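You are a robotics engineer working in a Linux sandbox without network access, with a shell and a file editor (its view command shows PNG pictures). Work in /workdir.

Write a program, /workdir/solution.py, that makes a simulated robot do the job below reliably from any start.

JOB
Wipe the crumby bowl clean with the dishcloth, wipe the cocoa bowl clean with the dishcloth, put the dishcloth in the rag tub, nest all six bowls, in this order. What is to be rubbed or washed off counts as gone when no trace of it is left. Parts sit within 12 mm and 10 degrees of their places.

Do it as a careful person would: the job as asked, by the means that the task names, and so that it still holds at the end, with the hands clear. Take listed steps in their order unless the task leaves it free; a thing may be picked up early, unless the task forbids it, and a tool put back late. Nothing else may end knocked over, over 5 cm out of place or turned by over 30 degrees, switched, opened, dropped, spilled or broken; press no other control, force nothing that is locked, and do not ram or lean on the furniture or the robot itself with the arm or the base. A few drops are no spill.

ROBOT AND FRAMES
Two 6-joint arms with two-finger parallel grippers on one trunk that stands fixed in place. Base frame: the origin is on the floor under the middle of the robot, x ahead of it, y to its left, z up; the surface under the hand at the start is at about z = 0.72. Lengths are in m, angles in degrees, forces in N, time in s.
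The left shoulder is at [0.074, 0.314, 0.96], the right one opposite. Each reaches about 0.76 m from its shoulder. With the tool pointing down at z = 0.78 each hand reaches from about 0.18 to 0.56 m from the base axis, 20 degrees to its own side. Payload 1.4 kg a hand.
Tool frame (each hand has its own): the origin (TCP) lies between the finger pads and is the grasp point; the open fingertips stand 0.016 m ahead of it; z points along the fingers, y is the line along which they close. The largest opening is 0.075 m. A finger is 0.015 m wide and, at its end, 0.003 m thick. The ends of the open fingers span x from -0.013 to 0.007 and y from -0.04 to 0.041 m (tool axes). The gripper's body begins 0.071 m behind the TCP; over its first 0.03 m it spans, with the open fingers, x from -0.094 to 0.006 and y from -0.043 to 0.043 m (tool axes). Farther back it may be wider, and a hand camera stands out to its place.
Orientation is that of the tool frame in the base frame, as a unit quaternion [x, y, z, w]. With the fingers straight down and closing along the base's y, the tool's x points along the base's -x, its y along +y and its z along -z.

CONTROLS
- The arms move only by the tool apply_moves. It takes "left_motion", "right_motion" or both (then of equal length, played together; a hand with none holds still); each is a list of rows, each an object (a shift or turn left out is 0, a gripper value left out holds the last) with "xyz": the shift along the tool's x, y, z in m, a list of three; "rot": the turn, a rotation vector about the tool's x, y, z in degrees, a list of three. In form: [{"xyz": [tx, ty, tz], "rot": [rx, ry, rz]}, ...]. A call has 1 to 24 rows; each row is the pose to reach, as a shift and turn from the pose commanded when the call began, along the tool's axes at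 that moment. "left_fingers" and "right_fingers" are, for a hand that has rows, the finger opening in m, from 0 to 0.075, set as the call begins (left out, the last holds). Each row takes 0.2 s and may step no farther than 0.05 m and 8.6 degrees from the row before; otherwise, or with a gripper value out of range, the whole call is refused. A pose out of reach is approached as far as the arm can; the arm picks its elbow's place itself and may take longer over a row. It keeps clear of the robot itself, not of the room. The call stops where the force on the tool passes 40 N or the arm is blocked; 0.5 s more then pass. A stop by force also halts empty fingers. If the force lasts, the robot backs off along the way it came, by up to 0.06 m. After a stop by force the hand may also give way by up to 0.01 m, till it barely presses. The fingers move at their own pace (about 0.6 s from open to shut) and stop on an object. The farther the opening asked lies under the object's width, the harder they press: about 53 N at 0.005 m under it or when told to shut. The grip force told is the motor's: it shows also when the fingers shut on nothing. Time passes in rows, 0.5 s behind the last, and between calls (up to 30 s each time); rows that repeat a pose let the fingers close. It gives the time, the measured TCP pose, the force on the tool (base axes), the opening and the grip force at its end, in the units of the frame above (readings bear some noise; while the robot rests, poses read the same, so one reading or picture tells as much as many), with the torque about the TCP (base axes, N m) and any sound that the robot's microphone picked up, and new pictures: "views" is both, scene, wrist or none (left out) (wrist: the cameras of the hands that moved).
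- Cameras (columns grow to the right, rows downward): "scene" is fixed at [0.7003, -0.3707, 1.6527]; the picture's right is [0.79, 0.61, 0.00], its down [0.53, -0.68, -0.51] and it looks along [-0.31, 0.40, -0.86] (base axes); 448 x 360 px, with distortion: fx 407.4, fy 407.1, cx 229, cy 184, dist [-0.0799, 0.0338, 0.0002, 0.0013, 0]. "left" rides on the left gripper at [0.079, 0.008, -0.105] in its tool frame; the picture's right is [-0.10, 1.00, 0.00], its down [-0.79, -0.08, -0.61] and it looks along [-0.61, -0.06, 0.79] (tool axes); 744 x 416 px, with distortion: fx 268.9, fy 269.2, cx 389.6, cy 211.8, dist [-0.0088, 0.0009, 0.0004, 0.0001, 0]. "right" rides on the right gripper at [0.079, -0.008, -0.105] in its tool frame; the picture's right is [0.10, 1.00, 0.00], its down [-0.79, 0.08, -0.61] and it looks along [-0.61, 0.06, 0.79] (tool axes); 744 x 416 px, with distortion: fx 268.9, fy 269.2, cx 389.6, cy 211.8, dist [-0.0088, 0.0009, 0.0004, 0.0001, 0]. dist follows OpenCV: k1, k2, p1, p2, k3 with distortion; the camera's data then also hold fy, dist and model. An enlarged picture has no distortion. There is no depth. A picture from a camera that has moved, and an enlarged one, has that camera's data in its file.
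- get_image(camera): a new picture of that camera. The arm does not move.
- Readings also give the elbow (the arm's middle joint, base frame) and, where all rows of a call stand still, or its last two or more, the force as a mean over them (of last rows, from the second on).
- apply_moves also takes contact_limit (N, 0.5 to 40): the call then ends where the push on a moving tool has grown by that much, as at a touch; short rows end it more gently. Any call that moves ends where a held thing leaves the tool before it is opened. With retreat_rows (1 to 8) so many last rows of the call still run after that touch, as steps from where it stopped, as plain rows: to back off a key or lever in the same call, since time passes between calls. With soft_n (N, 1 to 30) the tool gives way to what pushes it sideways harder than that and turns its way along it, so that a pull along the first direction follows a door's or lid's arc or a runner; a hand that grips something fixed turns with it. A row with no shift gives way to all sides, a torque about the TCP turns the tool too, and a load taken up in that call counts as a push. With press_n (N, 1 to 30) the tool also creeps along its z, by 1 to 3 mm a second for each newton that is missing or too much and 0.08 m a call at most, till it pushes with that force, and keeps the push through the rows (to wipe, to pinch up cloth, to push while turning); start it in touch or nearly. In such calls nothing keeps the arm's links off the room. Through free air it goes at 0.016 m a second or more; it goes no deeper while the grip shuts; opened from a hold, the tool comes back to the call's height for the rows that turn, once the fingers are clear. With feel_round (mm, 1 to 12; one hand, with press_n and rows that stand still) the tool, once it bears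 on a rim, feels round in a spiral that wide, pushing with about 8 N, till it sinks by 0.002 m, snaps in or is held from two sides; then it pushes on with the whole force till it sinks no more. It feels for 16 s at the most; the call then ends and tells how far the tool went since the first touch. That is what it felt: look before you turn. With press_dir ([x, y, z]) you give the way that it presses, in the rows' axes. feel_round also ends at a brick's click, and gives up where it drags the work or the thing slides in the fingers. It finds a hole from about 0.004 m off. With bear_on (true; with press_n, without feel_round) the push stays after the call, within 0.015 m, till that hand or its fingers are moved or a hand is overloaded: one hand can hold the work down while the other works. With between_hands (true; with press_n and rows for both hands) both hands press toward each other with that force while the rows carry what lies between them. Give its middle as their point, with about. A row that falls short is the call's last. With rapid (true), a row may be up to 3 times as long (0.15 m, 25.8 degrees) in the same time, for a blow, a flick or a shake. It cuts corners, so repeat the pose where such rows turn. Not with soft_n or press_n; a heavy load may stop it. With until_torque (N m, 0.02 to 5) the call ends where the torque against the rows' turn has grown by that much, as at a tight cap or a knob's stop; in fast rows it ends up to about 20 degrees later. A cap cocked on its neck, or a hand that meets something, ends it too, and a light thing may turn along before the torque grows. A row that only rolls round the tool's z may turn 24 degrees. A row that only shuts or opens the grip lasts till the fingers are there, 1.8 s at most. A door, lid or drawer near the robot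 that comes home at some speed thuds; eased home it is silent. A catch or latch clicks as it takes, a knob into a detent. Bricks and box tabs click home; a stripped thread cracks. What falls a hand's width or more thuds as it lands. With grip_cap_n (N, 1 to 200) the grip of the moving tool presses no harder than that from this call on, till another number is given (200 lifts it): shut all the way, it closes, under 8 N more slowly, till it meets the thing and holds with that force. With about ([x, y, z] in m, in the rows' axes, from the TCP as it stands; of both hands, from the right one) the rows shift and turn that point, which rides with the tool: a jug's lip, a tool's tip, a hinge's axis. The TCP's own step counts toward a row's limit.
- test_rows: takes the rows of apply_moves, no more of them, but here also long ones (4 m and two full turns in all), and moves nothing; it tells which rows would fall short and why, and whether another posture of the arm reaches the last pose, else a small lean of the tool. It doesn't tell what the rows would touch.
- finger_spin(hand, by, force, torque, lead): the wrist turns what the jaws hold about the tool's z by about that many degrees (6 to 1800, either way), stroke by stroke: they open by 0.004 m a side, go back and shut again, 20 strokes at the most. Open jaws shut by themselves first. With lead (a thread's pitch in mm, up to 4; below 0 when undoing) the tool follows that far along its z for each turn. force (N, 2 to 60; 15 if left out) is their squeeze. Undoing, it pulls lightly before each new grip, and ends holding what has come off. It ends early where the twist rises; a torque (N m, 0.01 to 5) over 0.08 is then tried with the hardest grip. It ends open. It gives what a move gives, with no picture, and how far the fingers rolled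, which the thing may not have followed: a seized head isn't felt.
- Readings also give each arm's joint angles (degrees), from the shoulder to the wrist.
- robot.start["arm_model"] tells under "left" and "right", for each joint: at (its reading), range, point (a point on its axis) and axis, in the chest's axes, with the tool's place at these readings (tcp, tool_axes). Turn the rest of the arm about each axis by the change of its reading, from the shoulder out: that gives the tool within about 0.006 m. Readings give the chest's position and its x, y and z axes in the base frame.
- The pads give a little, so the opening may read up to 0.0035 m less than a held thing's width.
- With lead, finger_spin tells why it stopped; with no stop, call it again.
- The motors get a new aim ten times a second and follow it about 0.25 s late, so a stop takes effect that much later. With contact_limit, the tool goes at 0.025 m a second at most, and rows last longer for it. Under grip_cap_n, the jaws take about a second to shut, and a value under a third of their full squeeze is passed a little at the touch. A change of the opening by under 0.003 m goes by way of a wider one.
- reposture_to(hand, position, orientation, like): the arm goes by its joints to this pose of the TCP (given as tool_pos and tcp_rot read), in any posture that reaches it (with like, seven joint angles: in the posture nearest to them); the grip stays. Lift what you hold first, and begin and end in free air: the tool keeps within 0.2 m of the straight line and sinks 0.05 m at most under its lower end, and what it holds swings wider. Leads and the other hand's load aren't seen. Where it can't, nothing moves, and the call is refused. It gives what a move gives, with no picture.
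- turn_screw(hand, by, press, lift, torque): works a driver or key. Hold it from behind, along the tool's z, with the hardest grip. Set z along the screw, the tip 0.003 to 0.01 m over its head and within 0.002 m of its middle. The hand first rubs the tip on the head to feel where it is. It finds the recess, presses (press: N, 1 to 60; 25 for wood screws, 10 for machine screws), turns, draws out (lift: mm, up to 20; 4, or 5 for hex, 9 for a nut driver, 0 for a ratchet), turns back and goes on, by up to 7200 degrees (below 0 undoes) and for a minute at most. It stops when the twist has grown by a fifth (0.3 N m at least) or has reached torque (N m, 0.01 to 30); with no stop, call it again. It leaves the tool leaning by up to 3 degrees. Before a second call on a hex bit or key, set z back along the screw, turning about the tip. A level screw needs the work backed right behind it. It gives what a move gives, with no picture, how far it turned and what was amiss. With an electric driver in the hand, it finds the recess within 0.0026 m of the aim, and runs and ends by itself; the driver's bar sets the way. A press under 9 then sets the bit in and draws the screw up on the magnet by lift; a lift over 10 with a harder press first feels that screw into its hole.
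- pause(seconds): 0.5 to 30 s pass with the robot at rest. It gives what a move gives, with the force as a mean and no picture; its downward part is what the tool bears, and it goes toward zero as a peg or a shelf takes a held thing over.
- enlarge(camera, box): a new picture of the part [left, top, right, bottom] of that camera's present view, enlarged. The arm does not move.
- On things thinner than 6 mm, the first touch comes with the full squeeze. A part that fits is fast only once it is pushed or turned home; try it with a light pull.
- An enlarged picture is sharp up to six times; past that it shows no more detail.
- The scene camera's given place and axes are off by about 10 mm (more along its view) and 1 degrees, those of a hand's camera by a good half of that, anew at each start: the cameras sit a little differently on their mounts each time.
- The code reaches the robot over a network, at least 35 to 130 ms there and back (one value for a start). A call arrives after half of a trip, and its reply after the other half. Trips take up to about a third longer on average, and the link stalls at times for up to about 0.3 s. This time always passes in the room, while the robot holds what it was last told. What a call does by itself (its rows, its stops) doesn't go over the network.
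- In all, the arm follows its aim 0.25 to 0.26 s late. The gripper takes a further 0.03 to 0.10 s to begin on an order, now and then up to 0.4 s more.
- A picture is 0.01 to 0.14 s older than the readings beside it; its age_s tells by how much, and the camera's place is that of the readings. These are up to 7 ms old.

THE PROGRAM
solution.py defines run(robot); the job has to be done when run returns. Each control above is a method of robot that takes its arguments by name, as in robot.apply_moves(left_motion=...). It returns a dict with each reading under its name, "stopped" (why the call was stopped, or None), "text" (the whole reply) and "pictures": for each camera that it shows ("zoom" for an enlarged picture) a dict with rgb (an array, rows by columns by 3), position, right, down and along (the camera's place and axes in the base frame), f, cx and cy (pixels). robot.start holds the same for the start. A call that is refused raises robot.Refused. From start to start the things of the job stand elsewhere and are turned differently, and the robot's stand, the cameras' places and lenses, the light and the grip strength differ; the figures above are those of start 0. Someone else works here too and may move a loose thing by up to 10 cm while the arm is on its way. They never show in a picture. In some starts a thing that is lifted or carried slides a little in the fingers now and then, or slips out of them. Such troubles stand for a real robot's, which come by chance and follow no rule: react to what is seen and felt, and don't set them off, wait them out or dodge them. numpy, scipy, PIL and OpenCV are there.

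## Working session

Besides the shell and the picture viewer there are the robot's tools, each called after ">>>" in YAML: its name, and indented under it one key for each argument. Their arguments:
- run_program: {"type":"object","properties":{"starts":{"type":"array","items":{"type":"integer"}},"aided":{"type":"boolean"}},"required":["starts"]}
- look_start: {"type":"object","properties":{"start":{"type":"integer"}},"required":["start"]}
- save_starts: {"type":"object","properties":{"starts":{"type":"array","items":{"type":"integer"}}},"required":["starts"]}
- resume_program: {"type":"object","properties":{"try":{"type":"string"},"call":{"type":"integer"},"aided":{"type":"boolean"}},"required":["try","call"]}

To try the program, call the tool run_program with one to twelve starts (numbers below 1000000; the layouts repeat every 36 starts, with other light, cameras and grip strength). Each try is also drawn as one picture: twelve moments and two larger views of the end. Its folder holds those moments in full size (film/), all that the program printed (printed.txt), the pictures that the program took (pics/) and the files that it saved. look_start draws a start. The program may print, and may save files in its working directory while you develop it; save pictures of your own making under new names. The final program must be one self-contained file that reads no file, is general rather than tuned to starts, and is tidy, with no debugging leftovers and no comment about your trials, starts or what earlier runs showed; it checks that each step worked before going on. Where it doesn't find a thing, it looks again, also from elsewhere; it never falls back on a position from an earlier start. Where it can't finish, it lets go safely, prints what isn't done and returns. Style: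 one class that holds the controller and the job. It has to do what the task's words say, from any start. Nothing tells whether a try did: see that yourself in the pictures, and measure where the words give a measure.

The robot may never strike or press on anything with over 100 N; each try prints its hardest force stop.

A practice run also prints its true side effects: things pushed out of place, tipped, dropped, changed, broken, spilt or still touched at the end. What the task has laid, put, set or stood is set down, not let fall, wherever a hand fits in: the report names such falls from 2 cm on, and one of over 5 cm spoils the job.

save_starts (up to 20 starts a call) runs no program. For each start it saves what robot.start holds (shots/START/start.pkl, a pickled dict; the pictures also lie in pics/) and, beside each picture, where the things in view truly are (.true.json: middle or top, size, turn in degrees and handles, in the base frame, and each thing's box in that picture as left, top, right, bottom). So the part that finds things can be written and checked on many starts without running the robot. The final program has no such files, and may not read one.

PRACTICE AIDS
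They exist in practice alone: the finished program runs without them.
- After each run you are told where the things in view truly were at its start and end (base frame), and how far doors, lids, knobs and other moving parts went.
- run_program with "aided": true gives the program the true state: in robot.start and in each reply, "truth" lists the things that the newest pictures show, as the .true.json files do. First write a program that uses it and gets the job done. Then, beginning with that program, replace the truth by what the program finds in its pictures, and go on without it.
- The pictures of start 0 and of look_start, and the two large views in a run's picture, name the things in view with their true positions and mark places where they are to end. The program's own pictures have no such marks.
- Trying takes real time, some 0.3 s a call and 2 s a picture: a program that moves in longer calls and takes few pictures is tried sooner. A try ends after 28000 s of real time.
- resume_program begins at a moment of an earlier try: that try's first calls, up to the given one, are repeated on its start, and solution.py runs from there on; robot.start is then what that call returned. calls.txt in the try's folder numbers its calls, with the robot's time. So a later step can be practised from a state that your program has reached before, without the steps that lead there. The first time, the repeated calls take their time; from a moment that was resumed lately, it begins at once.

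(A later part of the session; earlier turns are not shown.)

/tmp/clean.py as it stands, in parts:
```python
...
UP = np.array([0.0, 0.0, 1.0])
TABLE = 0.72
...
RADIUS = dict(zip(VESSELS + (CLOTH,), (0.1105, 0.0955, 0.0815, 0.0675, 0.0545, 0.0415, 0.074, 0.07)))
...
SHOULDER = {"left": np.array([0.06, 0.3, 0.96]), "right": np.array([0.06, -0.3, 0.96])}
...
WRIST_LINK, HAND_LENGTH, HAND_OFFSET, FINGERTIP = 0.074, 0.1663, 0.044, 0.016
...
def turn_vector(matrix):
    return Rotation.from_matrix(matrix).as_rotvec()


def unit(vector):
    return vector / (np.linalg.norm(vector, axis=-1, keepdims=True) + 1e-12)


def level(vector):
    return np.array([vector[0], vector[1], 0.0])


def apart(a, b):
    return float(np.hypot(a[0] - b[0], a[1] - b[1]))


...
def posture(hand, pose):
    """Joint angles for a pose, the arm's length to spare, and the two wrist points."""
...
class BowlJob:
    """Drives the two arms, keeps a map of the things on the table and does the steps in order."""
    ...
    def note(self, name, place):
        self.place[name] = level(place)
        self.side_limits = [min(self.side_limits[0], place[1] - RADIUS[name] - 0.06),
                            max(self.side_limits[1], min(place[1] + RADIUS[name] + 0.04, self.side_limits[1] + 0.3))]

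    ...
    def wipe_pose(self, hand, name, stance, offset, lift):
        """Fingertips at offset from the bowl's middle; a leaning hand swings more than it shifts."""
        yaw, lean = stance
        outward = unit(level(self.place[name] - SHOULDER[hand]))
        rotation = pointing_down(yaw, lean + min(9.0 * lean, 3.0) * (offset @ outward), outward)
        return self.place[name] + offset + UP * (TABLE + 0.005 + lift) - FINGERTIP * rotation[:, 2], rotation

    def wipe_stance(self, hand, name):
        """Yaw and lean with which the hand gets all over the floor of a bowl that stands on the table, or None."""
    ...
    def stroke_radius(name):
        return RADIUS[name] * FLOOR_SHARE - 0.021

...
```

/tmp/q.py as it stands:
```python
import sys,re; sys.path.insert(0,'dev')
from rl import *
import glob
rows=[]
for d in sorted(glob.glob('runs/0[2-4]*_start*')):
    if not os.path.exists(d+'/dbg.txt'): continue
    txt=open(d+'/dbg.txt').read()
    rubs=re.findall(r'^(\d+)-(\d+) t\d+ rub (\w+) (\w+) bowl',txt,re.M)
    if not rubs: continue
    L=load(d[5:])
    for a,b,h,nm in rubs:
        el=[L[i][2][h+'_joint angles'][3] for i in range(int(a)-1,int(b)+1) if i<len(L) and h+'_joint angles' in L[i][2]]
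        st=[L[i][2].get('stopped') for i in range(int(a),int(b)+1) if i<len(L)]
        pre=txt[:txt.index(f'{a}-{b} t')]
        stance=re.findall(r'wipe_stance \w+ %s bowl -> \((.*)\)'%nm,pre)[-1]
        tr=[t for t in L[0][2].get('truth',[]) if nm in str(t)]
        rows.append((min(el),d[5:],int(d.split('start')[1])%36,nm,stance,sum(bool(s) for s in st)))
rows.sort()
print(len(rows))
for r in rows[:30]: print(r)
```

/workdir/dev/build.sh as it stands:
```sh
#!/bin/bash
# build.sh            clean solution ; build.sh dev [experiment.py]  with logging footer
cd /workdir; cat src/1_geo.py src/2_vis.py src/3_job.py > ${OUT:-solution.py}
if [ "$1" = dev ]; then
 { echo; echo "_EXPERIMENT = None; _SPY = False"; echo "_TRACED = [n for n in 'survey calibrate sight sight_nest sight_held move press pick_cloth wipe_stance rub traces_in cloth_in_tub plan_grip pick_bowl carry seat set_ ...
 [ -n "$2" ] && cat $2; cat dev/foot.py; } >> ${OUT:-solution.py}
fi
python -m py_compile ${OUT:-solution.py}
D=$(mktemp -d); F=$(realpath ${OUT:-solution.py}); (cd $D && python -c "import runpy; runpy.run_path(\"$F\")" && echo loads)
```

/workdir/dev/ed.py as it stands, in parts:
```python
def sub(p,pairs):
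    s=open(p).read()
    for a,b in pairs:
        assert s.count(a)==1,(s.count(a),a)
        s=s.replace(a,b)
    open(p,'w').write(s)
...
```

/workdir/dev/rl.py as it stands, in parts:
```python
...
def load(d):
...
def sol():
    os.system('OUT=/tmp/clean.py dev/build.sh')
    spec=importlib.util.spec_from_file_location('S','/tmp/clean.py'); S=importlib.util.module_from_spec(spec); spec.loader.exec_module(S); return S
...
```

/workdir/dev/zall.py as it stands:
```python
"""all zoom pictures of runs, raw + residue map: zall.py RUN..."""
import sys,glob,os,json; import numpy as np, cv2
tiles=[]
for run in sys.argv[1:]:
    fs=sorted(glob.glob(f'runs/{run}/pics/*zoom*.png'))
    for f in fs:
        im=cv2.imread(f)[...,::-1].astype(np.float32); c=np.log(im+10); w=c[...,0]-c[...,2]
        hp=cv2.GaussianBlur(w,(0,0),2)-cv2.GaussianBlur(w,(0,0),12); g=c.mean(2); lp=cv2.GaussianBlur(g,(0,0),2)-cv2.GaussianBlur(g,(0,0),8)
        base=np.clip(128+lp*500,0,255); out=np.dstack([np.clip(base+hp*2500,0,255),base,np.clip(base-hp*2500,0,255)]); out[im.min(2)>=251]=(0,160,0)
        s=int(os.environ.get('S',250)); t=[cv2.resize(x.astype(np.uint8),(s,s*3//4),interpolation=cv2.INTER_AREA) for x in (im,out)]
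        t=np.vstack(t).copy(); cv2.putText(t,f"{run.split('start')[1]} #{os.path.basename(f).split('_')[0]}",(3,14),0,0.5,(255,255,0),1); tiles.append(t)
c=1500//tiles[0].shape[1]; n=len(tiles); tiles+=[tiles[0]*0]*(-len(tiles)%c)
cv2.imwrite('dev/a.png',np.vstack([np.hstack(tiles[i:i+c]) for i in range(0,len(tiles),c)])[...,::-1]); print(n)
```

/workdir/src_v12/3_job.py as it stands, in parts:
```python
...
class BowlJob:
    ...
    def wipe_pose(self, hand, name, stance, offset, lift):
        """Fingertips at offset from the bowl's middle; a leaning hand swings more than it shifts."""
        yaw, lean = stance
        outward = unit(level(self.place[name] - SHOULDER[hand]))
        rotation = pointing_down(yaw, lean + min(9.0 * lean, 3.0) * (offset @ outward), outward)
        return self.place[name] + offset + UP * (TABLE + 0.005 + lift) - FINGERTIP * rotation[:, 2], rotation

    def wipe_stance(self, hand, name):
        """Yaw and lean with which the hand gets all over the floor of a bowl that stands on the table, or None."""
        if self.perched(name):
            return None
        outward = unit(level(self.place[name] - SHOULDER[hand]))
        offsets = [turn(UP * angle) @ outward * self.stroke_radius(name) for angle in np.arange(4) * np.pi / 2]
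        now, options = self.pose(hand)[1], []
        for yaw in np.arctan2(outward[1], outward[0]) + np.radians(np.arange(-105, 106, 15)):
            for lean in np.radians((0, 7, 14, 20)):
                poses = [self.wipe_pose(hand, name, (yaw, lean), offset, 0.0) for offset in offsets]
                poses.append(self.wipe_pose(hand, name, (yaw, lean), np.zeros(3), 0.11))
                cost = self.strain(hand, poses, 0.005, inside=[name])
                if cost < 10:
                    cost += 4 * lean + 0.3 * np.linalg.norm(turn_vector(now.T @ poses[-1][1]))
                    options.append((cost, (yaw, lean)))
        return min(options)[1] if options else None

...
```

```bash
cd /workdir; cat > dev/t_stance.py <<'E'
import sys,re,os; sys.path.insert(0,'dev')
import pickle,json,numpy as np
from types import SimpleNamespace as NS
from rl import sol
S=sol()
def truth(s):
    T={}
    for c in ('scene','left','right'):
        for t in json.load(open(f'shots/{s}/pics/000_{c}.true.json'))['things']:
            if 'tub' in t['name']: T[S.TUB]=S.level(t.get('top') or t['centre'])
            if 'bowl' in t['name']:
                T[min(S.BOWLS,key=lambda n:abs(2*S.RADIUS[n]-t['size'][0]))]=S.level(t['centre'])
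            if 'cloth' in t['name']: T[S.CLOTH]=S.level(t['centre'])
    return T
rows=[]
for n in range(36):
    j=S.BowlJob(NS(start=pickle.load(open(f'shots/{n}/start.pkl','rb'))))
    for k,p in truth(n).items(): j.note(k,p)
    for nm in (S.CRUMBY,S.COCOA):
        d=S.apart(j.place[nm],S.SHOULDER['right'])
        if d<0.5: continue
        st=j.wipe_stance('right',nm)
        if st is None: rows.append((d,n,nm,None)); continue
        out=S.unit(S.level(j.place[nm]-S.SHOULDER['right'])); r=j.stroke_radius(nm)
        sp=lambda off,l:round(1000*S.posture('right',j.wipe_pose('right',nm,st,off*out,l)).spare)
        rows.append((d,n,nm,'yaw %.0f lean %.0f'%(np.degrees(st[0]-np.arctan2(out[1],out[0])),np.degrees(st[1])),'spare in/mid/out',sp(-r,0),sp(0,0),sp(r,0),'hover',sp(0,.11),sp(0,.065)))
for r in sorted(rows): print('%.3f'%r[0],*r[1:])
E
OMP_NUM_THREADS=1 python dev/t_stance.py
```

```text
loads
0.513 29 crumby bowl yaw -30 lean 14 spare in/mid/out 64 48 31 hover 30 40
0.526 15 crumby bowl yaw -105 lean 7 spare in/mid/out 77 50 24 hover 34 43
0.526 23 crumby bowl yaw -105 lean 7 spare in/mid/out 77 50 24 hover 34 43
0.527 14 crumby bowl yaw -105 lean 7 spare in/mid/out 76 49 22 hover 32 42
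0.527 16 crumby bowl yaw -105 lean 7 spare in/mid/out 76 49 22 hover 32 42
0.538 3 crumby bowl yaw -45 lean 20 spare in/mid/out 64 55 46 hover 39 49
0.538 25 crumby bowl yaw -45 lean 20 spare in/mid/out 64 55 46 hover 39 49
0.538 33 crumby bowl yaw -45 lean 20 spare in/mid/out 64 55 46 hover 39 49
0.538 34 crumby bowl yaw -45 lean 20 spare in/mid/out 64 55 46 hover 39 49
0.561 5 crumby bowl yaw -60 lean 20 spare in/mid/out 50 41 31 hover 25 34
0.561 12 crumby bowl yaw -60 lean 20 spare in/mid/out 50 41 31 hover 25 34
0.561 21 crumby bowl yaw -60 lean 20 spare in/mid/out 50 41 31 hover 25 34
0.566 6 crumby bowl yaw -105 lean 14 spare in/mid/out 58 41 24 hover 26 35
0.566 18 crumby bowl yaw -105 lean 14 spare in/mid/out 58 41 24 hover 26 35
0.566 26 crumby bowl yaw -105 lean 14 spare in/mid/out 58 41 24 hover 26 35
0.566 30 crumby bowl yaw -105 lean 14 spare in/mid/out 58 41 24 hover 26 35
0.581 1 crumby bowl yaw -75 lean 20 spare in/mid/out 40 31 20 hover 16 25
0.581 2 crumby bowl yaw -75 lean 20 spare in/mid/out 40 31 20 hover 16 25
0.581 9 crumby bowl yaw -75 lean 20 spare in/mid/out 40 31 20 hover 16 25
0.581 13 crumby bowl yaw -75 lean 20 spare in/mid/out 40 31 20 hover 16 25
0.581 28 crumby bowl yaw -75 lean 20 spare in/mid/out 40 31 20 hover 16 25
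0.597 0 crumby bowl yaw -90 lean 20 spare in/mid/out 35 25 14 hover 12 20
0.598 4 crumby bowl yaw -90 lean 20 spare in/mid/out 34 24 13 hover 11 19
0.636 8 crumby bowl None
0.636 27 crumby bowl None
0.636 35 crumby bowl None
0.668 7 crumby bowl None
0.668 24 crumby bowl None
```

```bash
cd /workdir; PYTHONPATH=dev python - <<'E'
from ed import *
sub(J,[('''        """Fingertips at offset from the bowl's middle; a leaning hand swings more than it shifts."""
''','''        """Fingertips at offset from the bowl's middle; a leaning hand swings more than it shifts, and rises aslant."""
'''),
('''        return self.place[name] + offset + UP * (TABLE + 0.005 + lift) - FINGERTIP * rotation[:, 2], rotation
''','''        tips = self.place[name] + offset + UP * (TABLE + 0.005 + lift) - outward * 0.7 * lean * max(0.0, lift - 0.03)
        return tips - FINGERTIP * rotation[:, 2], rotation
'''),
('''        """Yaw and lean with which the hand gets all over the floor of a bowl that stands on the table, or None."""
''','''        """Yaw and lean with which the hand gets all over the floor of a bowl that stands on the table, or None.

        Some reach is kept in reserve, since a nearly straight arm reads its joints' friction as a large force.
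        """
'''),
('''                    cost += 4 * lean + 0.3 * np.linalg.norm(turn_vector(now.T @ poses[-1][1]))
''','''                    cost += (4 * lean + 0.3 * np.linalg.norm(turn_vector(now.T @ poses[-1][1]))
                             + 100 * max(0.0, 0.036 - posture(hand, poses[0]).spare))
''')])
E
OMP_NUM_THREADS=1 python dev/t_stance.py; awk 'length>120' src/3_job.py
```

```text
loads
0.513 29 crumby bowl yaw -45 lean 14 spare in/mid/out 70 54 38 hover 49 52
0.526 15 crumby bowl yaw -45 lean 20 spare in/mid/out 76 67 58 hover 69 69
0.526 23 crumby bowl yaw -45 lean 20 spare in/mid/out 76 67 58 hover 69 69
0.527 14 crumby bowl yaw -45 lean 20 spare in/mid/out 75 66 57 hover 68 67
0.527 16 crumby bowl yaw -45 lean 20 spare in/mid/out 75 66 57 hover 68 67
0.538 3 crumby bowl yaw -45 lean 20 spare in/mid/out 64 55 46 hover 57 57
0.538 25 crumby bowl yaw -45 lean 20 spare in/mid/out 64 55 46 hover 57 57
0.538 33 crumby bowl yaw -45 lean 20 spare in/mid/out 64 55 46 hover 57 57
0.538 34 crumby bowl yaw -45 lean 20 spare in/mid/out 64 55 46 hover 57 57
0.561 5 crumby bowl yaw -75 lean 20 spare in/mid/out 60 50 40 hover 54 53
0.561 12 crumby bowl yaw -75 lean 20 spare in/mid/out 60 50 40 hover 54 53
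0.561 21 crumby bowl yaw -75 lean 20 spare in/mid/out 60 50 40 hover 54 53
0.566 6 crumby bowl yaw -75 lean 20 spare in/mid/out 54 45 34 hover 49 47
0.566 18 crumby bowl yaw -75 lean 20 spare in/mid/out 54 45 34 hover 49 47
0.566 26 crumby bowl yaw -75 lean 20 spare in/mid/out 54 45 34 hover 49 47
0.566 30 crumby bowl yaw -75 lean 20 spare in/mid/out 54 45 34 hover 49 47
0.581 1 crumby bowl yaw -90 lean 20 spare in/mid/out 51 41 30 hover 46 44
0.581 2 crumby bowl yaw -90 lean 20 spare in/mid/out 51 41 30 hover 46 44
0.581 9 crumby bowl yaw -90 lean 20 spare in/mid/out 51 41 30 hover 46 44
0.581 13 crumby bowl yaw -90 lean 20 spare in/mid/out 51 41 30 hover 46 44
0.581 28 crumby bowl yaw -90 lean 20 spare in/mid/out 51 41 30 hover 46 44
0.597 0 crumby bowl yaw -90 lean 20 spare in/mid/out 35 25 14 hover 31 29
0.598 4 crumby bowl yaw -90 lean 20 spare in/mid/out 34 24 13 hover 30 28
0.636 8 crumby bowl None
0.636 27 crumby bowl None
0.636 35 crumby bowl None
0.668 7 crumby bowl None
0.668 24 crumby bowl None
```

```bash
cd /workdir; nproc; (OMP_NUM_THREADS=1 timeout 550 python dev/fake.py 2>&1 | cut -c1-170 | tail -40); dev/build.sh dev
```

```text
2
loads
0 cpu4 t251/49 n168 p66 free6.0  gap20  w20 Lr w0 Lr tub26/0.020 l0 l0 r0 n l0 n l0 n l0 n l0 n 
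1 cpu4 t278/49 n175 p66 free6.0  gap27  w20 Lr w0 Lr tub50/0.044 r0 r0 r0 n l0 n l0 n l0 n r0 n 
2 cpu4 t268/49 n172 p66 free5.0  gap27  w20 Lr w0 Lr tub50/0.044 l0 r0 l0 r0 r0 n l0 n l20 n l0 n r0 n 
3 cpu5 t278/50 n172 p65 free6.0  gap25  w14 Lr w0 Lr tub32/0.032 l0 r0 l0 r0 r0 n l0 n l0 n l0 n r0 n 
4 cpu4 t275/49 n171 p66 free6.0  gap20  w20 Lr w0 Lr tub26/0.020 l0 l0 l0 l0 r0 n l0 n l0 n l0 n l0 n 
5 cpu4 t275/49 n176 p68 free5.5  gap20  w20 Lr w0 Lr tub18/0.020 l0 N l0 r0 n l0 n l0 n l0 n l0 n 
6 cpu4 t263/50 n168 p66 free6.0  gap23  w20 Lr w0 Lr tub32/0.032 l0 l0 l0 l0 r0 n l0 n l0 n l0 n l0 n 
7 cpu5 t327/49 n213 p78 free6.0  gap19  l0 larg->[0.4  0.39] l0 tiny->[0.55 0.33] r0 crum->[0.42 0.16] w20 Lr w0 Lr tub44/0.032 l0 l0 r0 n l0 n l0 n l0 n l0 n 
8 cpu6 t324/49 n213 p78 free6.0  gap20  l0 larg->[0.56 0.32] l0 tiny->[0.39 0.26] l0 crum->[0.49 0.1 ] w20 Lr w0 Lr tub44/0.032 l0 l0 l0 l0 r0 n l0 n l20 n l0 n l0 n 
9 cpu4 t285/49 n174 p66 free6.0  gap38  w20 Lr w0 Lr tub44/0.032 l0 l0 r0 n l0 n l0 n l0 n l0 n 
10 cpu4 t266/50 n177 p67 free6.0  gap22  w7 Lr w0 Lr tub18/0.020 l0 N r0 n l0 n l0 n l0 n l0 n 
11 cpu5 t265/51 n171 p65 free6.0  gap32  w14 Lr w0 Lr tub18/0.020 l0 l0 r0 l0 l0 r0 r0 n l0 n l0 n l0 n r0 n 
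12 cpu4 t294/49 n181 p68 free6.0  gap20  w20 Lr w0 Lr tub18/0.020 l0 r0 N l0 r0 n l0 n l0 n l0 n r0 n 
13 cpu4 t272/49 n173 p66 free6.0  gap22  w20 Lr w0 Lr tub38/0.032 l0 r0 l0 r0 r0 n l0 n l0 n l0 n r0 n 
14 cpu5 t261/50 n170 p65 free6.0  gap22  w20 Lr w0 Lr tub18/0.020 l0 r0 l0 r0 r0 n l0 n l0 n l0 n r0 n 
15 cpu4 t273/50 n182 p69 free6.0  gap21  w14 Lr w0 Lr tub18/0.020 l0 N l0 N l0 n l0 n l0 n l0 n l0 n 
16 cpu5 t264/50 n168 p65 free6.0  gap25  w20 Lr w0 Lr tub18/0.020 l0 l0 l0 l0 r0 n l0 n l0 n l0 n l0 n 
17 cpu5 t295/50 n184 p69 free6.0  gap8  w0 Lr w0 Lr tub18/0.020 r0 N r0 N r0 n l0 n l0 n l0 n r0 n 
18 cpu4 t278/50 n172 p66 free6.0  gap23  w20 Lr w0 Lr tub26/0.020 l0 l0 r0 n l0 n l7 n l0 n l0 n 
19 cpu4 t283/51 n176 p67 free6.0  gap30  w14 Lr w0 Lr tub18/0.020 l0 N l0 r0 n l0 n l0 n l0 n r0 n 
20 cpu4 t273/50 n176 p67 free6.0  gap20  w7 Lr w0 Lr tub18/0.020 l0 r0 N r0 n l0 n l0 n l0 n r0 n 
21 cpu5 t261/49 n170 p66 free6.0  gap19  w20 Lr w0 Lr tub18/0.020 l0 l0 l0 l0 l0 l0 r0 n l0 n l0 n l0 n l0 n 
22 cpu4 t265/51 n171 p65 free4.7  gap20  w7 Lr w0 Lr tub18/0.020 l0 l0 r0 n l0 n l0 n l0 n l0 n 
23 cpu4 t263/49 n177 p67 free6.0  gap20  w14 Lr w0 Lr tub18/0.020 l0 l0 N r0 n l0 n l0 n l0 n l0 n 
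24 cpu5 t321/49 n214 p78 free6.0  gap19  l0 larg->[0.48 0.38] l0 tiny->[0.57 0.52] l0 crum->[0.42 0.16] w20 Lr w0 Lr tub32/0.020 l0 l0 r0 n l0 n l0 n l0 n l0 n 
25 cpu4 t267/50 n170 p65 free4.3  gap29  w20 Lr w0 Lr tub38/0.032 l0 l0 l0 l0 r0 n l0 n l0 n l0 n r0 n 
26 cpu4 t269/49 n170 p66 free4.2  gap36  w20 Lr w0 Lr tub32/0.032 l0 l0 l0 l0 r0 n l0 n l0 n l0 n l0 n 
27 cpu5 t318/49 n211 p78 free5.7  gap20  l0 larg->[0.41 0.34] l0 tiny->[0.57 0.28] l0 crum->[0.47 0.12] w20 Lr w0 Lr tub44/0.032 l0 l0 l0 l0 r0 n l0 n l0 n l0 n l0 n 
28 cpu4 t277/49 n173 p66 free4.6  gap35  w20 Lr w0 Lr tub32/0.032 r0 r0 r0 n l0 n l0 n l0 n r0 n 
29 cpu4 t268/51 n174 p65 free6.0  gap20  w14 Lr w0 Lr tub26/0.020 l0 l0 r0 n r0 n l0 n l0 n r0 n 
30 cpu5 t280/50 n172 p66 free6.0  gap21  w20 Lr w0 Lr tub26/0.020 l0 l0 l0 l0 r0 n l0 n l0 n l0 n l0 n 
31 cpu5 t261/49 n176 p67 free4.9  gap23  w7 Lr w0 Lr tub18/0.020 l0 l0 l0 N l0 r0 n l0 n l0 n l0 n l0 n 
32 cpu5 t272/51 n171 p65 free6.0  gap25  w14 Lr w0 Lr tub26/0.020 l0 l0 r0 l0 l0 r0 r0 n l0 n l0 n l0 n r0 n 
33 cpu5 t268/50 n170 p65 free4.4  gap31  w20 Lr w0 Lr tub26/0.020 l0 l0 l0 l0 r0 n l0 n l0 n l0 n r0 n 
34 cpu4 t278/50 n173 p65 free6.0  gap20  w20 Lr w0 Lr tub26/0.020 r0 r0 r0 n r0 n l0 n l0 n r0 n 
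35 cpu5 t303/49 n201 p74 free4.4  gap20  l0 tiny->[0.57 0.27] l0 crum->[0.48 0.1 ] w20 Lr w0 Lr tub26/0.020 l0 l0 l0 l0 r0 n l0 n l0 n l0 n l0 n 
loads
```

>>> run_program:
  starts: [265,157,288,292,290,297,276,303,294,280,295,293]
  aided: true

```text
start 265: the program ran to its end; ended at 295 s after 216 calls; force stops 0; side effects: none; picture: runs/041_start265/film.png
truly, at the start (base frame, m): dishcloth middle [0.415, -0.398, 0.725]; crumby bowl middle [0.563, -0.01, 0.75], turned -90.0 degrees; cocoa bowl middle [0.429, -0.235, 0.747], turned -90.0 degrees; rag tub top [0.677, -0.32, 0.724], turned -65.0 degrees; prep bowl middle [0.42, 0.18, 0.745], turned -90.0 degrees; prep bowl middle [0.68, 0.344, 0.743], turned -82.0 degrees; prep bowl middle [0.453, 0.354, 0.74], turned 35.0 degrees; prep bowl middle [0.371, -0.051, 0.738], turned -94.0 degrees; rag tub middle [0.677, -0.32, 0.758], turned -65.0 degrees
truly, at the end (base frame, m): dishcloth middle [0.672, -0.319, 0.735]; crumby bowl middle [0.564, -0.009, 0.75], turned -88.0 degrees; cocoa bowl middle [0.563, -0.004, 0.749], turned -89.0 degrees; rag tub top [0.677, -0.32, 0.724], turned -65.0 degrees; prep bowl middle [0.565, -0.007, 0.749], turned -89.0 degrees; prep bowl middle [0.562, -0.009, 0.749], turned -98.0 degrees; prep bowl middle [0.562, -0.008, 0.749], turned 6.0 degrees; prep bowl middle [0.567, -0.008, 0.749], turned -110.0 degrees
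truly, parts that move: pastry box lid flap turns from 90 (shut) to 0 (open) degrees: 0 at the start, 0 to 0 on the way, 0 at the end; pastry box left lid wing turns from 90 (shut) to 0 (open) degrees: 0 at the start, 0 to 0 on the way, 0 at the end; pastry box lid turns from 90 (shut) to 0 (open) degrees: 0 at the start, 0 to 0 on the way, 0 at the end; pastry box right lid wing turns from 90 (shut) to 0 (open) degrees: 0 at the start, 0 to 0 on the way, 0 at the end
All steps are done.

start 157: the program ran to its end; ended at 349 s after 245 calls; force stops 0; side effects: none; picture: runs/041_start157/film.png
truly, at the start (base frame, m): dishcloth middle [0.415, -0.398, 0.725]; crumby bowl middle [0.563, -0.01, 0.75], turned -90.0 degrees; cocoa bowl middle [0.429, -0.235, 0.747], turned -90.0 degrees; rag tub top [0.677, -0.32, 0.724], turned -65.0 degrees; prep bowl middle [0.42, 0.18, 0.745], turned -90.0 degrees; prep bowl middle [0.68, 0.344, 0.743], turned -82.0 degrees; prep bowl middle [0.453, 0.354, 0.74], turned 35.0 degrees; prep bowl middle [0.371, -0.051, 0.738], turned -94.0 degrees; rag tub middle [0.677, -0.32, 0.758], turned -65.0 degrees
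truly, at the end (base frame, m): dishcloth middle [0.673, -0.315, 0.737]; crumby bowl middle [0.567, -0.01, 0.75], turned -88.0 degrees; cocoa bowl middle [0.57, -0.008, 0.749], turned -71.0 degrees; rag tub top [0.677, -0.32, 0.724], turned -65.0 degrees; prep bowl middle [0.565, -0.01, 0.749], turned -89.0 degrees; prep bowl middle [0.563, -0.007, 0.749], turned -95.0 degrees; prep bowl middle [0.567, -0.008, 0.749], turned -14.0 degrees; prep bowl middle [0.572, -0.008, 0.749], turned -113.0 degrees
truly, parts that move: pastry box lid flap turns from 90 (shut) to 0 (open) degrees: 0 at the start, 0 to 0 on the way, 0 at the end; pastry box left lid wing turns from 90 (shut) to 0 (open) degrees: 0 at the start, 0 to 0 on the way, 0 at the end; pastry box lid turns from 90 (shut) to 0 (open) degrees: 0 at the start, 0 to 0 on the way, 0 at the end; pastry box right lid wing turns from 90 (shut) to 0 (open) degrees: 0 at the start, 0 to 0 on the way, 0 at the end
All steps are done.

start 288: the program ran to its end; ended at 257 s after 195 calls; force stops 0; side effects: none; picture: runs/041_start288/film.png
truly, at the start (base frame, m): dishcloth middle [0.315, -0.248, 0.725]; crumby bowl middle [0.463, 0.14, 0.75], turned -90.0 degrees; cocoa bowl middle [0.32, -0.067, 0.747], turned -93.0 degrees; rag tub top [0.597, -0.177, 0.724], turned -101.0 degrees; prep bowl middle [0.33, 0.384, 0.745], turned -85.0 degrees; prep bowl middle [0.529, 0.393, 0.743], turned -55.0 degrees; prep bowl middle [0.281, 0.559, 0.74], turned 157.0 degrees; prep bowl middle [0.293, 0.167, 0.738], turned -86.0 degrees; rag tub middle [0.597, -0.177, 0.758], turned -101.0 degrees
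truly, at the end (base frame, m): dishcloth middle [0.597, -0.179, 0.736]; crumby bowl middle [0.472, 0.138, 0.75], turned -79.0 degrees; cocoa bowl middle [0.472, 0.141, 0.749], turned -114.0 degrees; rag tub top [0.597, -0.177, 0.724], turned -101.0 degrees; prep bowl middle [0.473, 0.144, 0.749], turned -163.0 degrees; prep bowl middle [0.473, 0.14, 0.749], turned -50.0 degrees; prep bowl middle [0.474, 0.145, 0.749], turned 104.0 degrees; prep bowl middle [0.473, 0.141, 0.749], turned -66.0 degrees; pastry box lid flap middle [0.42, -0.541, 0.721], turned to 0.0 degrees (shut 90.0, open 0.0); pastry box left lid wing middle [0.329, -0.634, 0.721], turned to 0.0 degrees (shut 90.0, open 0.0); pastry box lid middle [0.42, -0.636, 0.721], turned to 0.0 degrees (shut 90.0, open 0.0)
truly, parts that move: pastry box lid flap turns from 90 (shut) to 0 (open) degrees: 0 at the start, 0 to 0 on the way, 0 at the end; pastry box left lid wing turns from 90 (shut) to 0 (open) degrees: 0 at the start, 0 to 0 on the way, 0 at the end; pastry box lid turns from 90 (shut) to 0 (open) degrees: 0 at the start, 0 to 0 on the way, 0 at the end; pastry box right lid wing turns from 90 (shut) to 0 (open) degrees: 0 at the start, 0 to 0 on the way, 0 at the end
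All steps are done.

start 292: the program ran to its end; ended at 328 s after 220 calls; force stops 0; side effects: none; picture: runs/041_start292/film.png
truly, at the start (base frame, m): dishcloth middle [0.365, -0.298, 0.725]; crumby bowl middle [0.513, 0.09, 0.75], turned -90.0 degrees; cocoa bowl middle [0.37, -0.112, 0.747], turned -90.0 degrees; rag tub top [0.612, -0.201, 0.724], turned -82.0 degrees; prep bowl middle [0.37, 0.28, 0.745], turned -90.0 degrees; prep bowl middle [0.69, 0.321, 0.743], turned 24.0 degrees; prep bowl middle [0.343, 0.469, 0.74], turned -154.0 degrees; prep bowl middle [0.329, 0.049, 0.738], turned -98.0 degrees; rag tub middle [0.612, -0.201, 0.758], turned -82.0 degrees
truly, at the end (base frame, m): dishcloth middle [0.615, -0.196, 0.738]; crumby bowl middle [0.53, 0.043, 0.75], turned -22.0 degrees; cocoa bowl middle [0.53, 0.042, 0.749], turned -96.0 degrees; rag tub top [0.612, -0.201, 0.724], turned -82.0 degrees; prep bowl middle [0.533, 0.042, 0.749], turned -110.0 degrees; prep bowl middle [0.533, 0.041, 0.749], turned -6.0 degrees; prep bowl middle [0.534, 0.046, 0.749], turned 173.0 degrees; prep bowl middle [0.536, 0.041, 0.749], turned -97.0 degrees; pastry box lid flap middle [0.47, -0.591, 0.721], turned to 0.0 degrees (shut 90.0, open 0.0); pastry box left lid wing middle [0.379, -0.684, 0.721], turned to 0.0 degrees (shut 90.0, open 0.0)
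truly, parts that move: pastry box lid flap turns from 90 (shut) to 0 (open) degrees: 0 at the start, 0 to 0 on the way, 0 at the end; pastry box left lid wing turns from 90 (shut) to 0 (open) degrees: 0 at the start, 0 to 0 on the way, 0 at the end; pastry box lid turns from 90 (shut) to 0 (open) degrees: 0 at the start, 0 to 0 on the way, 0 at the end; pastry box right lid wing turns from 90 (shut) to 0 (open) degrees: 0 at the start, 0 to 0 on the way, 0 at the end
All steps are done.

start 290: the program ran to its end; ended at 361 s after 247 calls; force stops 0; side effects: none; picture: runs/041_start290/film.png
truly, at the start (base frame, m): dishcloth middle [0.415, -0.398, 0.725]; crumby bowl middle [0.563, -0.01, 0.75], turned -90.0 degrees; cocoa bowl middle [0.421, -0.231, 0.747], turned -93.0 degrees; rag tub top [0.736, -0.295, 0.724], turned -72.0 degrees; prep bowl middle [0.445, 0.186, 0.745], turned -93.0 degrees; prep bowl middle [0.8, 0.214, 0.743], turned -128.0 degrees; prep bowl middle [0.442, 0.38, 0.74], turned -35.0 degrees; prep bowl middle [0.379, 0.024, 0.738], turned -81.0 degrees
truly, at the end (base frame, m): dishcloth middle [0.738, -0.291, 0.735]; crumby bowl middle [0.581, -0.024, 0.75], turned -74.0 degrees; cocoa bowl middle [0.58, -0.02, 0.749], turned -89.0 degrees; rag tub top [0.736, -0.295, 0.724], turned -72.0 degrees; prep bowl middle [0.583, -0.021, 0.749], turned -92.0 degrees; prep bowl middle [0.579, -0.02, 0.749], turned -123.0 degrees; prep bowl middle [0.581, -0.025, 0.749], turned -104.0 degrees; prep bowl middle [0.579, -0.027, 0.749], turned -76.0 degrees
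truly, parts that move: pastry box left lid wing turns from 90 (shut) to 0 (open) degrees: 0 at the start, 0 to 0 on the way, 0 at the end; pastry box lid flap turns from 90 (shut) to 0 (open) degrees: 0 at the start, 0 to 0 on the way, 0 at the end; pastry box lid turns from 90 (shut) to 0 (open) degrees: 0 at the start, 0 to 0 on the way, 0 at the end; pastry box right lid wing turns from 90 (shut) to 0 (open) degrees: 0 at the start, 0 to 0 on the way, 0 at the end
All steps are done.

start 297: the program ran to its end; ended at 328 s after 237 calls; force stops 0; side effects: none; picture: runs/041_start297/film.png
truly, at the start (base frame, m): dishcloth middle [0.415, -0.398, 0.725]; crumby bowl middle [0.563, -0.01, 0.75], turned -90.0 degrees; cocoa bowl middle [0.429, -0.219, 0.747], turned -91.0 degrees; rag tub top [0.71, -0.314, 0.724], turned -85.0 degrees; prep bowl middle [0.419, 0.203, 0.745], turned -100.0 degrees; prep bowl middle [0.652, 0.218, 0.743], turned 5.0 degrees; prep bowl middle [0.478, 0.397, 0.74], turned 115.0 degrees; prep bowl middle [0.372, 0.021, 0.738], turned -85.0 degrees; rag tub middle [0.71, -0.314, 0.758], turned -85.0 degrees
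truly, at the end (base frame, m): dishcloth middle [0.716, -0.31, 0.736]; crumby bowl middle [0.564, -0.034, 0.75], turned -68.0 degrees; cocoa bowl middle [0.564, -0.028, 0.749], turned -90.0 degrees; rag tub top [0.71, -0.314, 0.724], turned -85.0 degrees; prep bowl middle [0.564, -0.031, 0.749], turned -96.0 degrees; prep bowl middle [0.563, -0.03, 0.749], turned 10.0 degrees; prep bowl middle [0.565, -0.035, 0.749], turned 73.0 degrees; prep bowl middle [0.568, -0.031, 0.749], turned -108.0 degrees
truly, parts that move: pastry box lid flap turns from 90 (shut) to 0 (open) degrees: 0 at the start, 0 to 0 on the way, 0 at the end; pastry box left lid wing turns from 90 (shut) to 0 (open) degrees: 0 at the start, 0 to 0 on the way, 0 at the end; pastry box lid turns from 90 (shut) to 0 (open) degrees: 0 at the start, 0 to 0 on the way, 0 at the end; pastry box right lid wing turns from 90 (shut) to 0 (open) degrees: 0 at the start, 0 to 0 on the way, 0 at the end
All steps are done.

start 276: the program ran to its end; ended at 356 s after 261 calls; force stops 0; side effects: none; picture: runs/041_start276/film.png
truly, at the start (base frame, m): dishcloth middle [0.415, -0.248, 0.725]; crumby bowl middle [0.563, 0.14, 0.75], turned -90.0 degrees; cocoa bowl middle [0.42, -0.069, 0.747], turned -87.0 degrees; rag tub top [0.624, -0.142, 0.724], turned -78.0 degrees; prep bowl middle [0.427, 0.365, 0.745], turned -90.0 degrees; prep bowl middle [0.661, 0.399, 0.743], turned 27.0 degrees; prep bowl middle [0.433, 0.538, 0.74], turned 96.0 degrees; prep bowl middle [0.381, 0.201, 0.738], turned -110.0 degrees; rag tub middle [0.624, -0.142, 0.758], turned -78.0 degrees
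truly, at the end (base frame, m): dishcloth middle [0.626, -0.141, 0.739]; crumby bowl middle [0.45, 0.137, 0.75], turned -44.0 degrees; cocoa bowl middle [0.455, 0.138, 0.749], turned -82.0 degrees; rag tub top [0.624, -0.142, 0.724], turned -78.0 degrees; prep bowl middle [0.453, 0.139, 0.749], turned -84.0 degrees; prep bowl middle [0.452, 0.14, 0.749], turned 15.0 degrees; prep bowl middle [0.453, 0.145, 0.749], turned 52.0 degrees; prep bowl middle [0.454, 0.14, 0.749], turned -62.0 degrees; pastry box left lid wing middle [0.429, -0.634, 0.721], turned to 0.0 degrees (shut 90.0, open 0.0); pastry box lid flap middle [0.52, -0.541, 0.721], turned to 0.0 degrees (shut 90.0, open 0.0)
truly, parts that move: pastry box lid flap turns from 90 (shut) to 0 (open) degrees: 0 at the start, 0 to 0 on the way, 0 at the end; pastry box left lid wing turns from 90 (shut) to 0 (open) degrees: 0 at the start, 0 to 0 on the way, 0 at the end; pastry box lid turns from 90 (shut) to 0 (open) degrees: 0 at the start, 0 to 0 on the way, 0 at the end; pastry box right lid wing turns from 90 (shut) to 0 (open) degrees: 0 at the start, 0 to 0 on the way, 0 at the end
All steps are done.

start 303: the program ran to its end; ended at 298 s after 212 calls; force stops 0; side effects: none; picture: runs/041_start303/film.png
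truly, at the start (base frame, m): dishcloth middle [0.265, -0.298, 0.725]; crumby bowl middle [0.413, 0.09, 0.75], turned -90.0 degrees; cocoa bowl middle [0.264, -0.125, 0.747], turned -93.0 degrees; rag tub top [0.513, -0.143, 0.724], turned -67.0 degrees; prep bowl middle [0.316, 0.339, 0.745], turned -90.0 degrees; prep bowl middle [0.511, 0.351, 0.743], turned 100.0 degrees; prep bowl middle [0.305, 0.496, 0.74], turned -177.0 degrees; prep bowl middle [0.228, 0.092, 0.738], turned -75.0 degrees; rag tub middle [0.513, -0.143, 0.758], turned -67.0 degrees; empty tray trolley middle [0.45, 0.92, 0.937], turned 0.0 degrees
truly, at the end (base frame, m): dishcloth middle [0.514, -0.139, 0.735]; crumby bowl middle [0.435, 0.087, 0.75], turned -91.0 degrees; cocoa bowl middle [0.435, 0.085, 0.749], turned -139.0 degrees; rag tub top [0.513, -0.143, 0.724], turned -67.0 degrees; prep bowl middle [0.438, 0.082, 0.749], turned -147.0 degrees; prep bowl middle [0.437, 0.084, 0.749], turned 100.0 degrees; prep bowl middle [0.438, 0.089, 0.749], turned 126.0 degrees; prep bowl middle [0.44, 0.092, 0.749], turned 71.0 degrees; pastry box lid flap middle [0.37, -0.591, 0.721], turned to 0.0 degrees (shut 90.0, open 0.0); pastry box left lid wing middle [0.279, -0.684, 0.721], turned to 0.0 degrees (shut 90.0, open 0.0); rag tub middle [0.513, -0.143, 0.758], turned -67.0 degrees; pastry box lid middle [0.37, -0.686, 0.721], turned to 0.0 degrees (shut 90.0, open 0.0)
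truly, parts that move: pastry box lid flap turns from 90 (shut) to 0 (open) degrees: 0 at the start, 0 to 0 on the way, 0 at the end; pastry box left lid wing turns from 90 (shut) to 0 (open) degrees: 0 at the start, 0 to 0 on the way, 0 at the end; pastry box lid turns from 90 (shut) to 0 (open) degrees: 0 at the start, 0 to 0 on the way, 0 at the end; pastry box right lid wing turns from 90 (shut) to 0 (open) degrees: 0 at the start, 0 to 0 on the way, 0 at the end
All steps are done.

start 294: the program ran to its end; ended at 349 s after 232 calls; force stops 0; side effects: none; picture: runs/041_start294/film.png
truly, at the start (base frame, m): dishcloth middle [0.365, -0.348, 0.725]; crumby bowl middle [0.513, 0.04, 0.75], turned -90.0 degrees; cocoa bowl middle [0.372, -0.183, 0.747], turned -85.0 degrees; rag tub top [0.65, -0.193, 0.724], turned -102.0 degrees; prep bowl middle [0.382, 0.239, 0.745], turned -87.0 degrees; prep bowl middle [0.651, 0.276, 0.743], turned 54.0 degrees; prep bowl middle [0.329, 0.443, 0.74], turned -16.0 degrees; prep bowl middle [0.318, -0.008, 0.738], turned -94.0 degrees; rag tub middle [0.65, -0.193, 0.758], turned -102.0 degrees
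truly, at the end (base frame, m): dishcloth middle [0.647, -0.188, 0.738]; crumby bowl middle [0.514, 0.037, 0.75], turned -90.0 degrees; cocoa bowl middle [0.518, 0.038, 0.749], turned -49.0 degrees; rag tub top [0.65, -0.193, 0.724], turned -102.0 degrees; prep bowl middle [0.516, 0.037, 0.749], turned -83.0 degrees; prep bowl middle [0.511, 0.035, 0.749], turned 54.0 degrees; prep bowl middle [0.512, 0.039, 0.749], turned -72.0 degrees; prep bowl middle [0.511, 0.036, 0.749], turned -116.0 degrees
truly, parts that move: pastry box lid flap turns from 90 (shut) to 0 (open) degrees: 0 at the start, 0 to 0 on the way, 0 at the end; pastry box left lid wing turns from 90 (shut) to 0 (open) degrees: 0 at the start, 0 to 0 on the way, 0 at the end; pastry box lid turns from 90 (shut) to 0 (open) degrees: 0 at the start, 0 to 0 on the way, 0 at the end; pastry box right lid wing turns from 90 (shut) to 0 (open) degrees: 0 at the start, 0 to 0 on the way, 0 at the end
All steps are done.

start 280: the program ran to its end; ended at 308 s after 219 calls; force stops 0; side effects: none; picture: runs/041_start280/film.png
truly, at the start (base frame, m): dishcloth middle [0.415, -0.398, 0.725]; crumby bowl middle [0.563, -0.01, 0.75], turned -90.0 degrees; cocoa bowl middle [0.426, -0.22, 0.747], turned -91.0 degrees; rag tub top [0.648, -0.264, 0.724], turned -53.0 degrees; prep bowl middle [0.405, 0.211, 0.745], turned -87.0 degrees; prep bowl middle [0.702, 0.217, 0.743], turned 70.0 degrees; prep bowl middle [0.375, 0.385, 0.74], turned -164.0 degrees; prep bowl middle [0.366, -0.056, 0.738], turned -77.0 degrees; rag tub middle [0.648, -0.264, 0.758], turned -53.0 degrees
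truly, at the end (base frame, m): dishcloth middle [0.648, -0.259, 0.735]; crumby bowl middle [0.559, -0.039, 0.75], turned -86.0 degrees; cocoa bowl middle [0.558, -0.036, 0.749], turned -71.0 degrees; rag tub top [0.648, -0.264, 0.724], turned -53.0 degrees; prep bowl middle [0.557, -0.04, 0.749], turned -106.0 degrees; prep bowl middle [0.553, -0.039, 0.749], turned 63.0 degrees; prep bowl middle [0.556, -0.038, 0.749], turned 146.0 degrees; prep bowl middle [0.561, -0.036, 0.749], turned -80.0 degrees
truly, parts that move: pastry box lid flap turns from 90 (shut) to 0 (open) degrees: 0 at the start, 0 to 0 on the way, 0 at the end; pastry box left lid wing turns from 90 (shut) to 0 (open) degrees: 0 at the start, 0 to 0 on the way, 0 at the end; pastry box lid turns from 90 (shut) to 0 (open) degrees: 0 at the start, 0 to 0 on the way, 0 at the end; pastry box right lid wing turns from 90 (shut) to 0 (open) degrees: 0 at the start, 0 to 0 on the way, 0 at the end
All steps are done.

start 295: the program ran to its end; ended at 390 s after 276 calls; force stops 0; side effects: none; picture: runs/041_start295/film.png
truly, at the start (base frame, m): dishcloth middle [0.415, -0.248, 0.725]; crumby bowl middle [0.563, 0.14, 0.75], turned -90.0 degrees; cocoa bowl middle [0.415, -0.072, 0.747], turned -90.0 degrees; rag tub top [0.683, -0.105, 0.724], turned -103.0 degrees; prep bowl middle [0.398, 0.334, 0.745], turned -90.0 degrees; prep bowl middle [0.663, 0.432, 0.743], turned 167.0 degrees; prep bowl middle [0.476, 0.531, 0.74], turned 166.0 degrees; prep bowl middle [0.38, 0.087, 0.738], turned -92.0 degrees; rag tub middle [0.683, -0.105, 0.758], turned -103.0 degrees
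truly, at the end (base frame, m): dishcloth middle [0.691, -0.104, 0.741]; crumby bowl middle [0.443, 0.147, 0.75], turned -53.0 degrees; cocoa bowl middle [0.443, 0.149, 0.749], turned -85.0 degrees; rag tub top [0.683, -0.105, 0.724], turned -103.0 degrees; prep bowl middle [0.445, 0.145, 0.749], turned -105.0 degrees; prep bowl middle [0.449, 0.148, 0.749], turned 156.0 degrees; prep bowl middle [0.448, 0.151, 0.749], turned 122.0 degrees; prep bowl middle [0.447, 0.149, 0.749], turned -49.0 degrees; pastry box left lid wing middle [0.429, -0.634, 0.721], turned to 0.0 degrees (shut 90.0, open 0.0)
truly, parts that move: pastry box lid flap turns from 90 (shut) to 0 (open) degrees: 0 at the start, 0 to 0 on the way, 0 at the end; pastry box left lid wing turns from 90 (shut) to 0 (open) degrees: 0 at the start, 0 to 0 on the way, 0 at the end; pastry box lid turns from 90 (shut) to 0 (open) degrees: 0 at the start, 0 to 0 on the way, 0 at the end; pastry box right lid wing turns from 90 (shut) to 0 (open) degrees: 0 at the start, 0 to 0 on the way, 0 at the end
All steps are done.

start 293: the program ran to its end; ended at 263 s after 195 calls; force stops 0; side effects: none; picture: runs/041_start293/film.png
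truly, at the start (base frame, m): dishcloth middle [0.315, -0.298, 0.725]; crumby bowl middle [0.463, 0.09, 0.75], turned -90.0 degrees; cocoa bowl middle [0.332, -0.11, 0.747], turned -90.0 degrees; rag tub top [0.532, -0.199, 0.724], turned -105.0 degrees; prep bowl middle [0.318, 0.326, 0.745], turned -74.0 degrees; prep bowl middle [0.515, 0.347, 0.743], turned 177.0 degrees; prep bowl middle [0.37, 0.507, 0.74], turned -101.0 degrees; prep bowl middle [0.294, 0.092, 0.738], turned -90.0 degrees; rag tub middle [0.532, -0.199, 0.758], turned -105.0 degrees
truly, at the end (base frame, m): dishcloth middle [0.537, -0.198, 0.737]; crumby bowl middle [0.462, 0.089, 0.75], turned -90.0 degrees; cocoa bowl middle [0.46, 0.093, 0.749], turned -90.0 degrees; rag tub top [0.532, -0.199, 0.724], turned -105.0 degrees; prep bowl middle [0.459, 0.094, 0.749], turned -104.0 degrees; prep bowl middle [0.461, 0.093, 0.749], turned -175.0 degrees; prep bowl middle [0.465, 0.091, 0.749], turned -172.0 degrees; prep bowl middle [0.466, 0.086, 0.749], turned -80.0 degrees; pastry box lid flap middle [0.42, -0.591, 0.721], turned to 0.0 degrees (shut 90.0, open 0.0); rag tub middle [0.532, -0.199, 0.758], turned -105.0 degrees; pastry box left lid wing middle [0.329, -0.684, 0.721], turned to 0.0 degrees (shut 90.0, open 0.0)
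truly, parts that move: pastry box lid flap turns from 90 (shut) to 0 (open) degrees: 0 at the start, 0 to 0 on the way, 0 at the end; pastry box lid turns from 90 (shut) to 0 (open) degrees: 0 at the start, 0 to 0 on the way, 0 at the end; pastry box left lid wing turns from 90 (shut) to 0 (open) degrees: 0 at the start, 0 to 0 on the way, 0 at the end; pastry box right lid wing turns from 90 (shut) to 0 (open) degrees: 0 at the start, 0 to 0 on the way, 0 at the end
All steps are done.
```

```bash
cd /workdir; sed -i "s#runs/0\[2-4\]\*_start\*#runs/041_start*#" /tmp/q.py; OMP_NUM_THREADS=1 python /tmp/q.py; grep -E 'sight crumby|rub right|traces_in|nudge' runs/041_start292/dbg.txt | cut -c1-160 | head -30; S=185 OMP_NUM_THREADS=1 python dev/zall.py $(ls runs | grep ^041_)
```

```text
28
(42.8, '041_start288', 0, 'crumby', '-0.733, 0.349', 0)
(43.2, '041_start292', 4, 'crumby', '-0.866, 0.349', 0)
(51.1, '041_start292', 4, 'crumby', '-0.906, 0.349', 0)
(51.1, '041_start295', 7, 'crumby', '-0.689, 0.349', 0)
(51.4, '041_start276', 24, 'crumby', '-0.698, 0.349', 0)
(55.3, '041_start265', 13, 'crumby', '-1.031, 0.349', 0)
(56.4, '041_start297', 9, 'crumby', '-1.073, 0.349', 0)
(56.8, '041_start157', 13, 'crumby', '-1.034, 0.349', 0)
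(56.8, '041_start290', 2, 'crumby', '-1.035, 0.349', 0)
(56.9, '041_start293', 5, 'crumby', '-0.274, 0.349', 0)
(57.1, '041_start280', 28, 'crumby', '-1.051, 0.349', 0)
(58.1, '041_start294', 6, 'crumby', '-0.667, 0.349', 0)
(62.0, '041_start303', 15, 'crumby', '-0.495, 0.244', 0)
(78.6, '041_start276', 24, 'cocoa', '-1.013, 0.000', 0)
(81.8, '041_start295', 7, 'cocoa', '-0.999, 0.000', 0)
(91.5, '041_start292', 4, 'cocoa', '0.011, 0.000', 0)
(95.0, '041_start297', 9, 'cocoa', '-1.357, 0.000', 0)
(95.5, '041_start288', 0, 'cocoa', '-0.068, 0.000', 0)
(95.8, '041_start280', 28, 'cocoa', '1.790, 0.000', 0)
(96.6, '041_start157', 13, 'cocoa', '-1.400, 0.000', 0)
(97.0, '041_start157', 13, 'cocoa', '-1.408, 0.000', 0)
(97.5, '041_start265', 13, 'cocoa', '-1.394, 0.000', 0)
(97.7, '041_start157', 13, 'cocoa', '-1.416, 0.000', 0)
(99.6, '041_start290', 2, 'cocoa', '-1.383, 0.000', 0)
(100.8, '041_start290', 2, 'cocoa', '-1.401, 0.000', 0)
(108.6, '041_start294', 6, 'cocoa', '-1.220, 0.000', 0)
(109.3, '041_start293', 5, 'cocoa', '2.162, 0.000', 0)
(128.3, '041_start303', 15, 'cocoa', '-1.148, 0.000', 0)
22-22 t42 sight crumby bowl -> fit[514.3, 86.4, 777.5] tilt[0.0, 2.5] s0.78 v0.87 err[1.3, -3.6, 0.0] E-2,-1.8,1.9
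33-33 t61 sight crumby bowl -> fit[514.1, 88.7, 770.8] tilt[1.2, 0.2] s0.74 v0.51 err[1.1, -1.3, -6.7] E-2,0.7,-1.4
35-35 t62 sight crumby bowl -> fit[515.0, 91.8, 774.3] tilt[1.2, -1.1] s0.78 v0.50 err[2.0, 1.8, -3.2] E-2,0.7,-1.4
33-41 t78 rub right crumby bowl -> True 
44-44 t85 sight crumby bowl -> fit[521.1, 61.4, 776.0] tilt[-2.4, 2.6] s0.78 v0.59 err[0.1, -8.6, -1.5] E-3,-2.1,2.1
41-45 t85 traces_in crumby bowl 0 -> (arr173, True) 
48-48 t92 sight crumby bowl -> fit[523.5, 68.8, 770.8] tilt[1.0, -0.4] s0.81 v0.54 err[2.5, -1.2, -6.7] E-4,0.9,-1.0
50-50 t93 sight crumby bowl -> fit[523.9, 66.9, 771.3] tilt[0.1, -0.4] s0.83 v0.52 err[2.9, -3.1, -6.2] E-4,0.5,-0.8
48-56 t109 rub right crumby bowl -> True 
59-59 t115 sight crumby bowl -> fit[530.6, 31.2, 776.8] tilt[-3.0, 2.5] s0.89 v0.60 err[0.6, -11.8, -0.7] E-2,-2.5,2.3
56-60 t115 traces_in crumby bowl 1 -> ([], True) 
63-70 t137 rub right cocoa bowl -> True 
70-73 t140 traces_in cocoa bowl 0 -> ([], True) 
34
```

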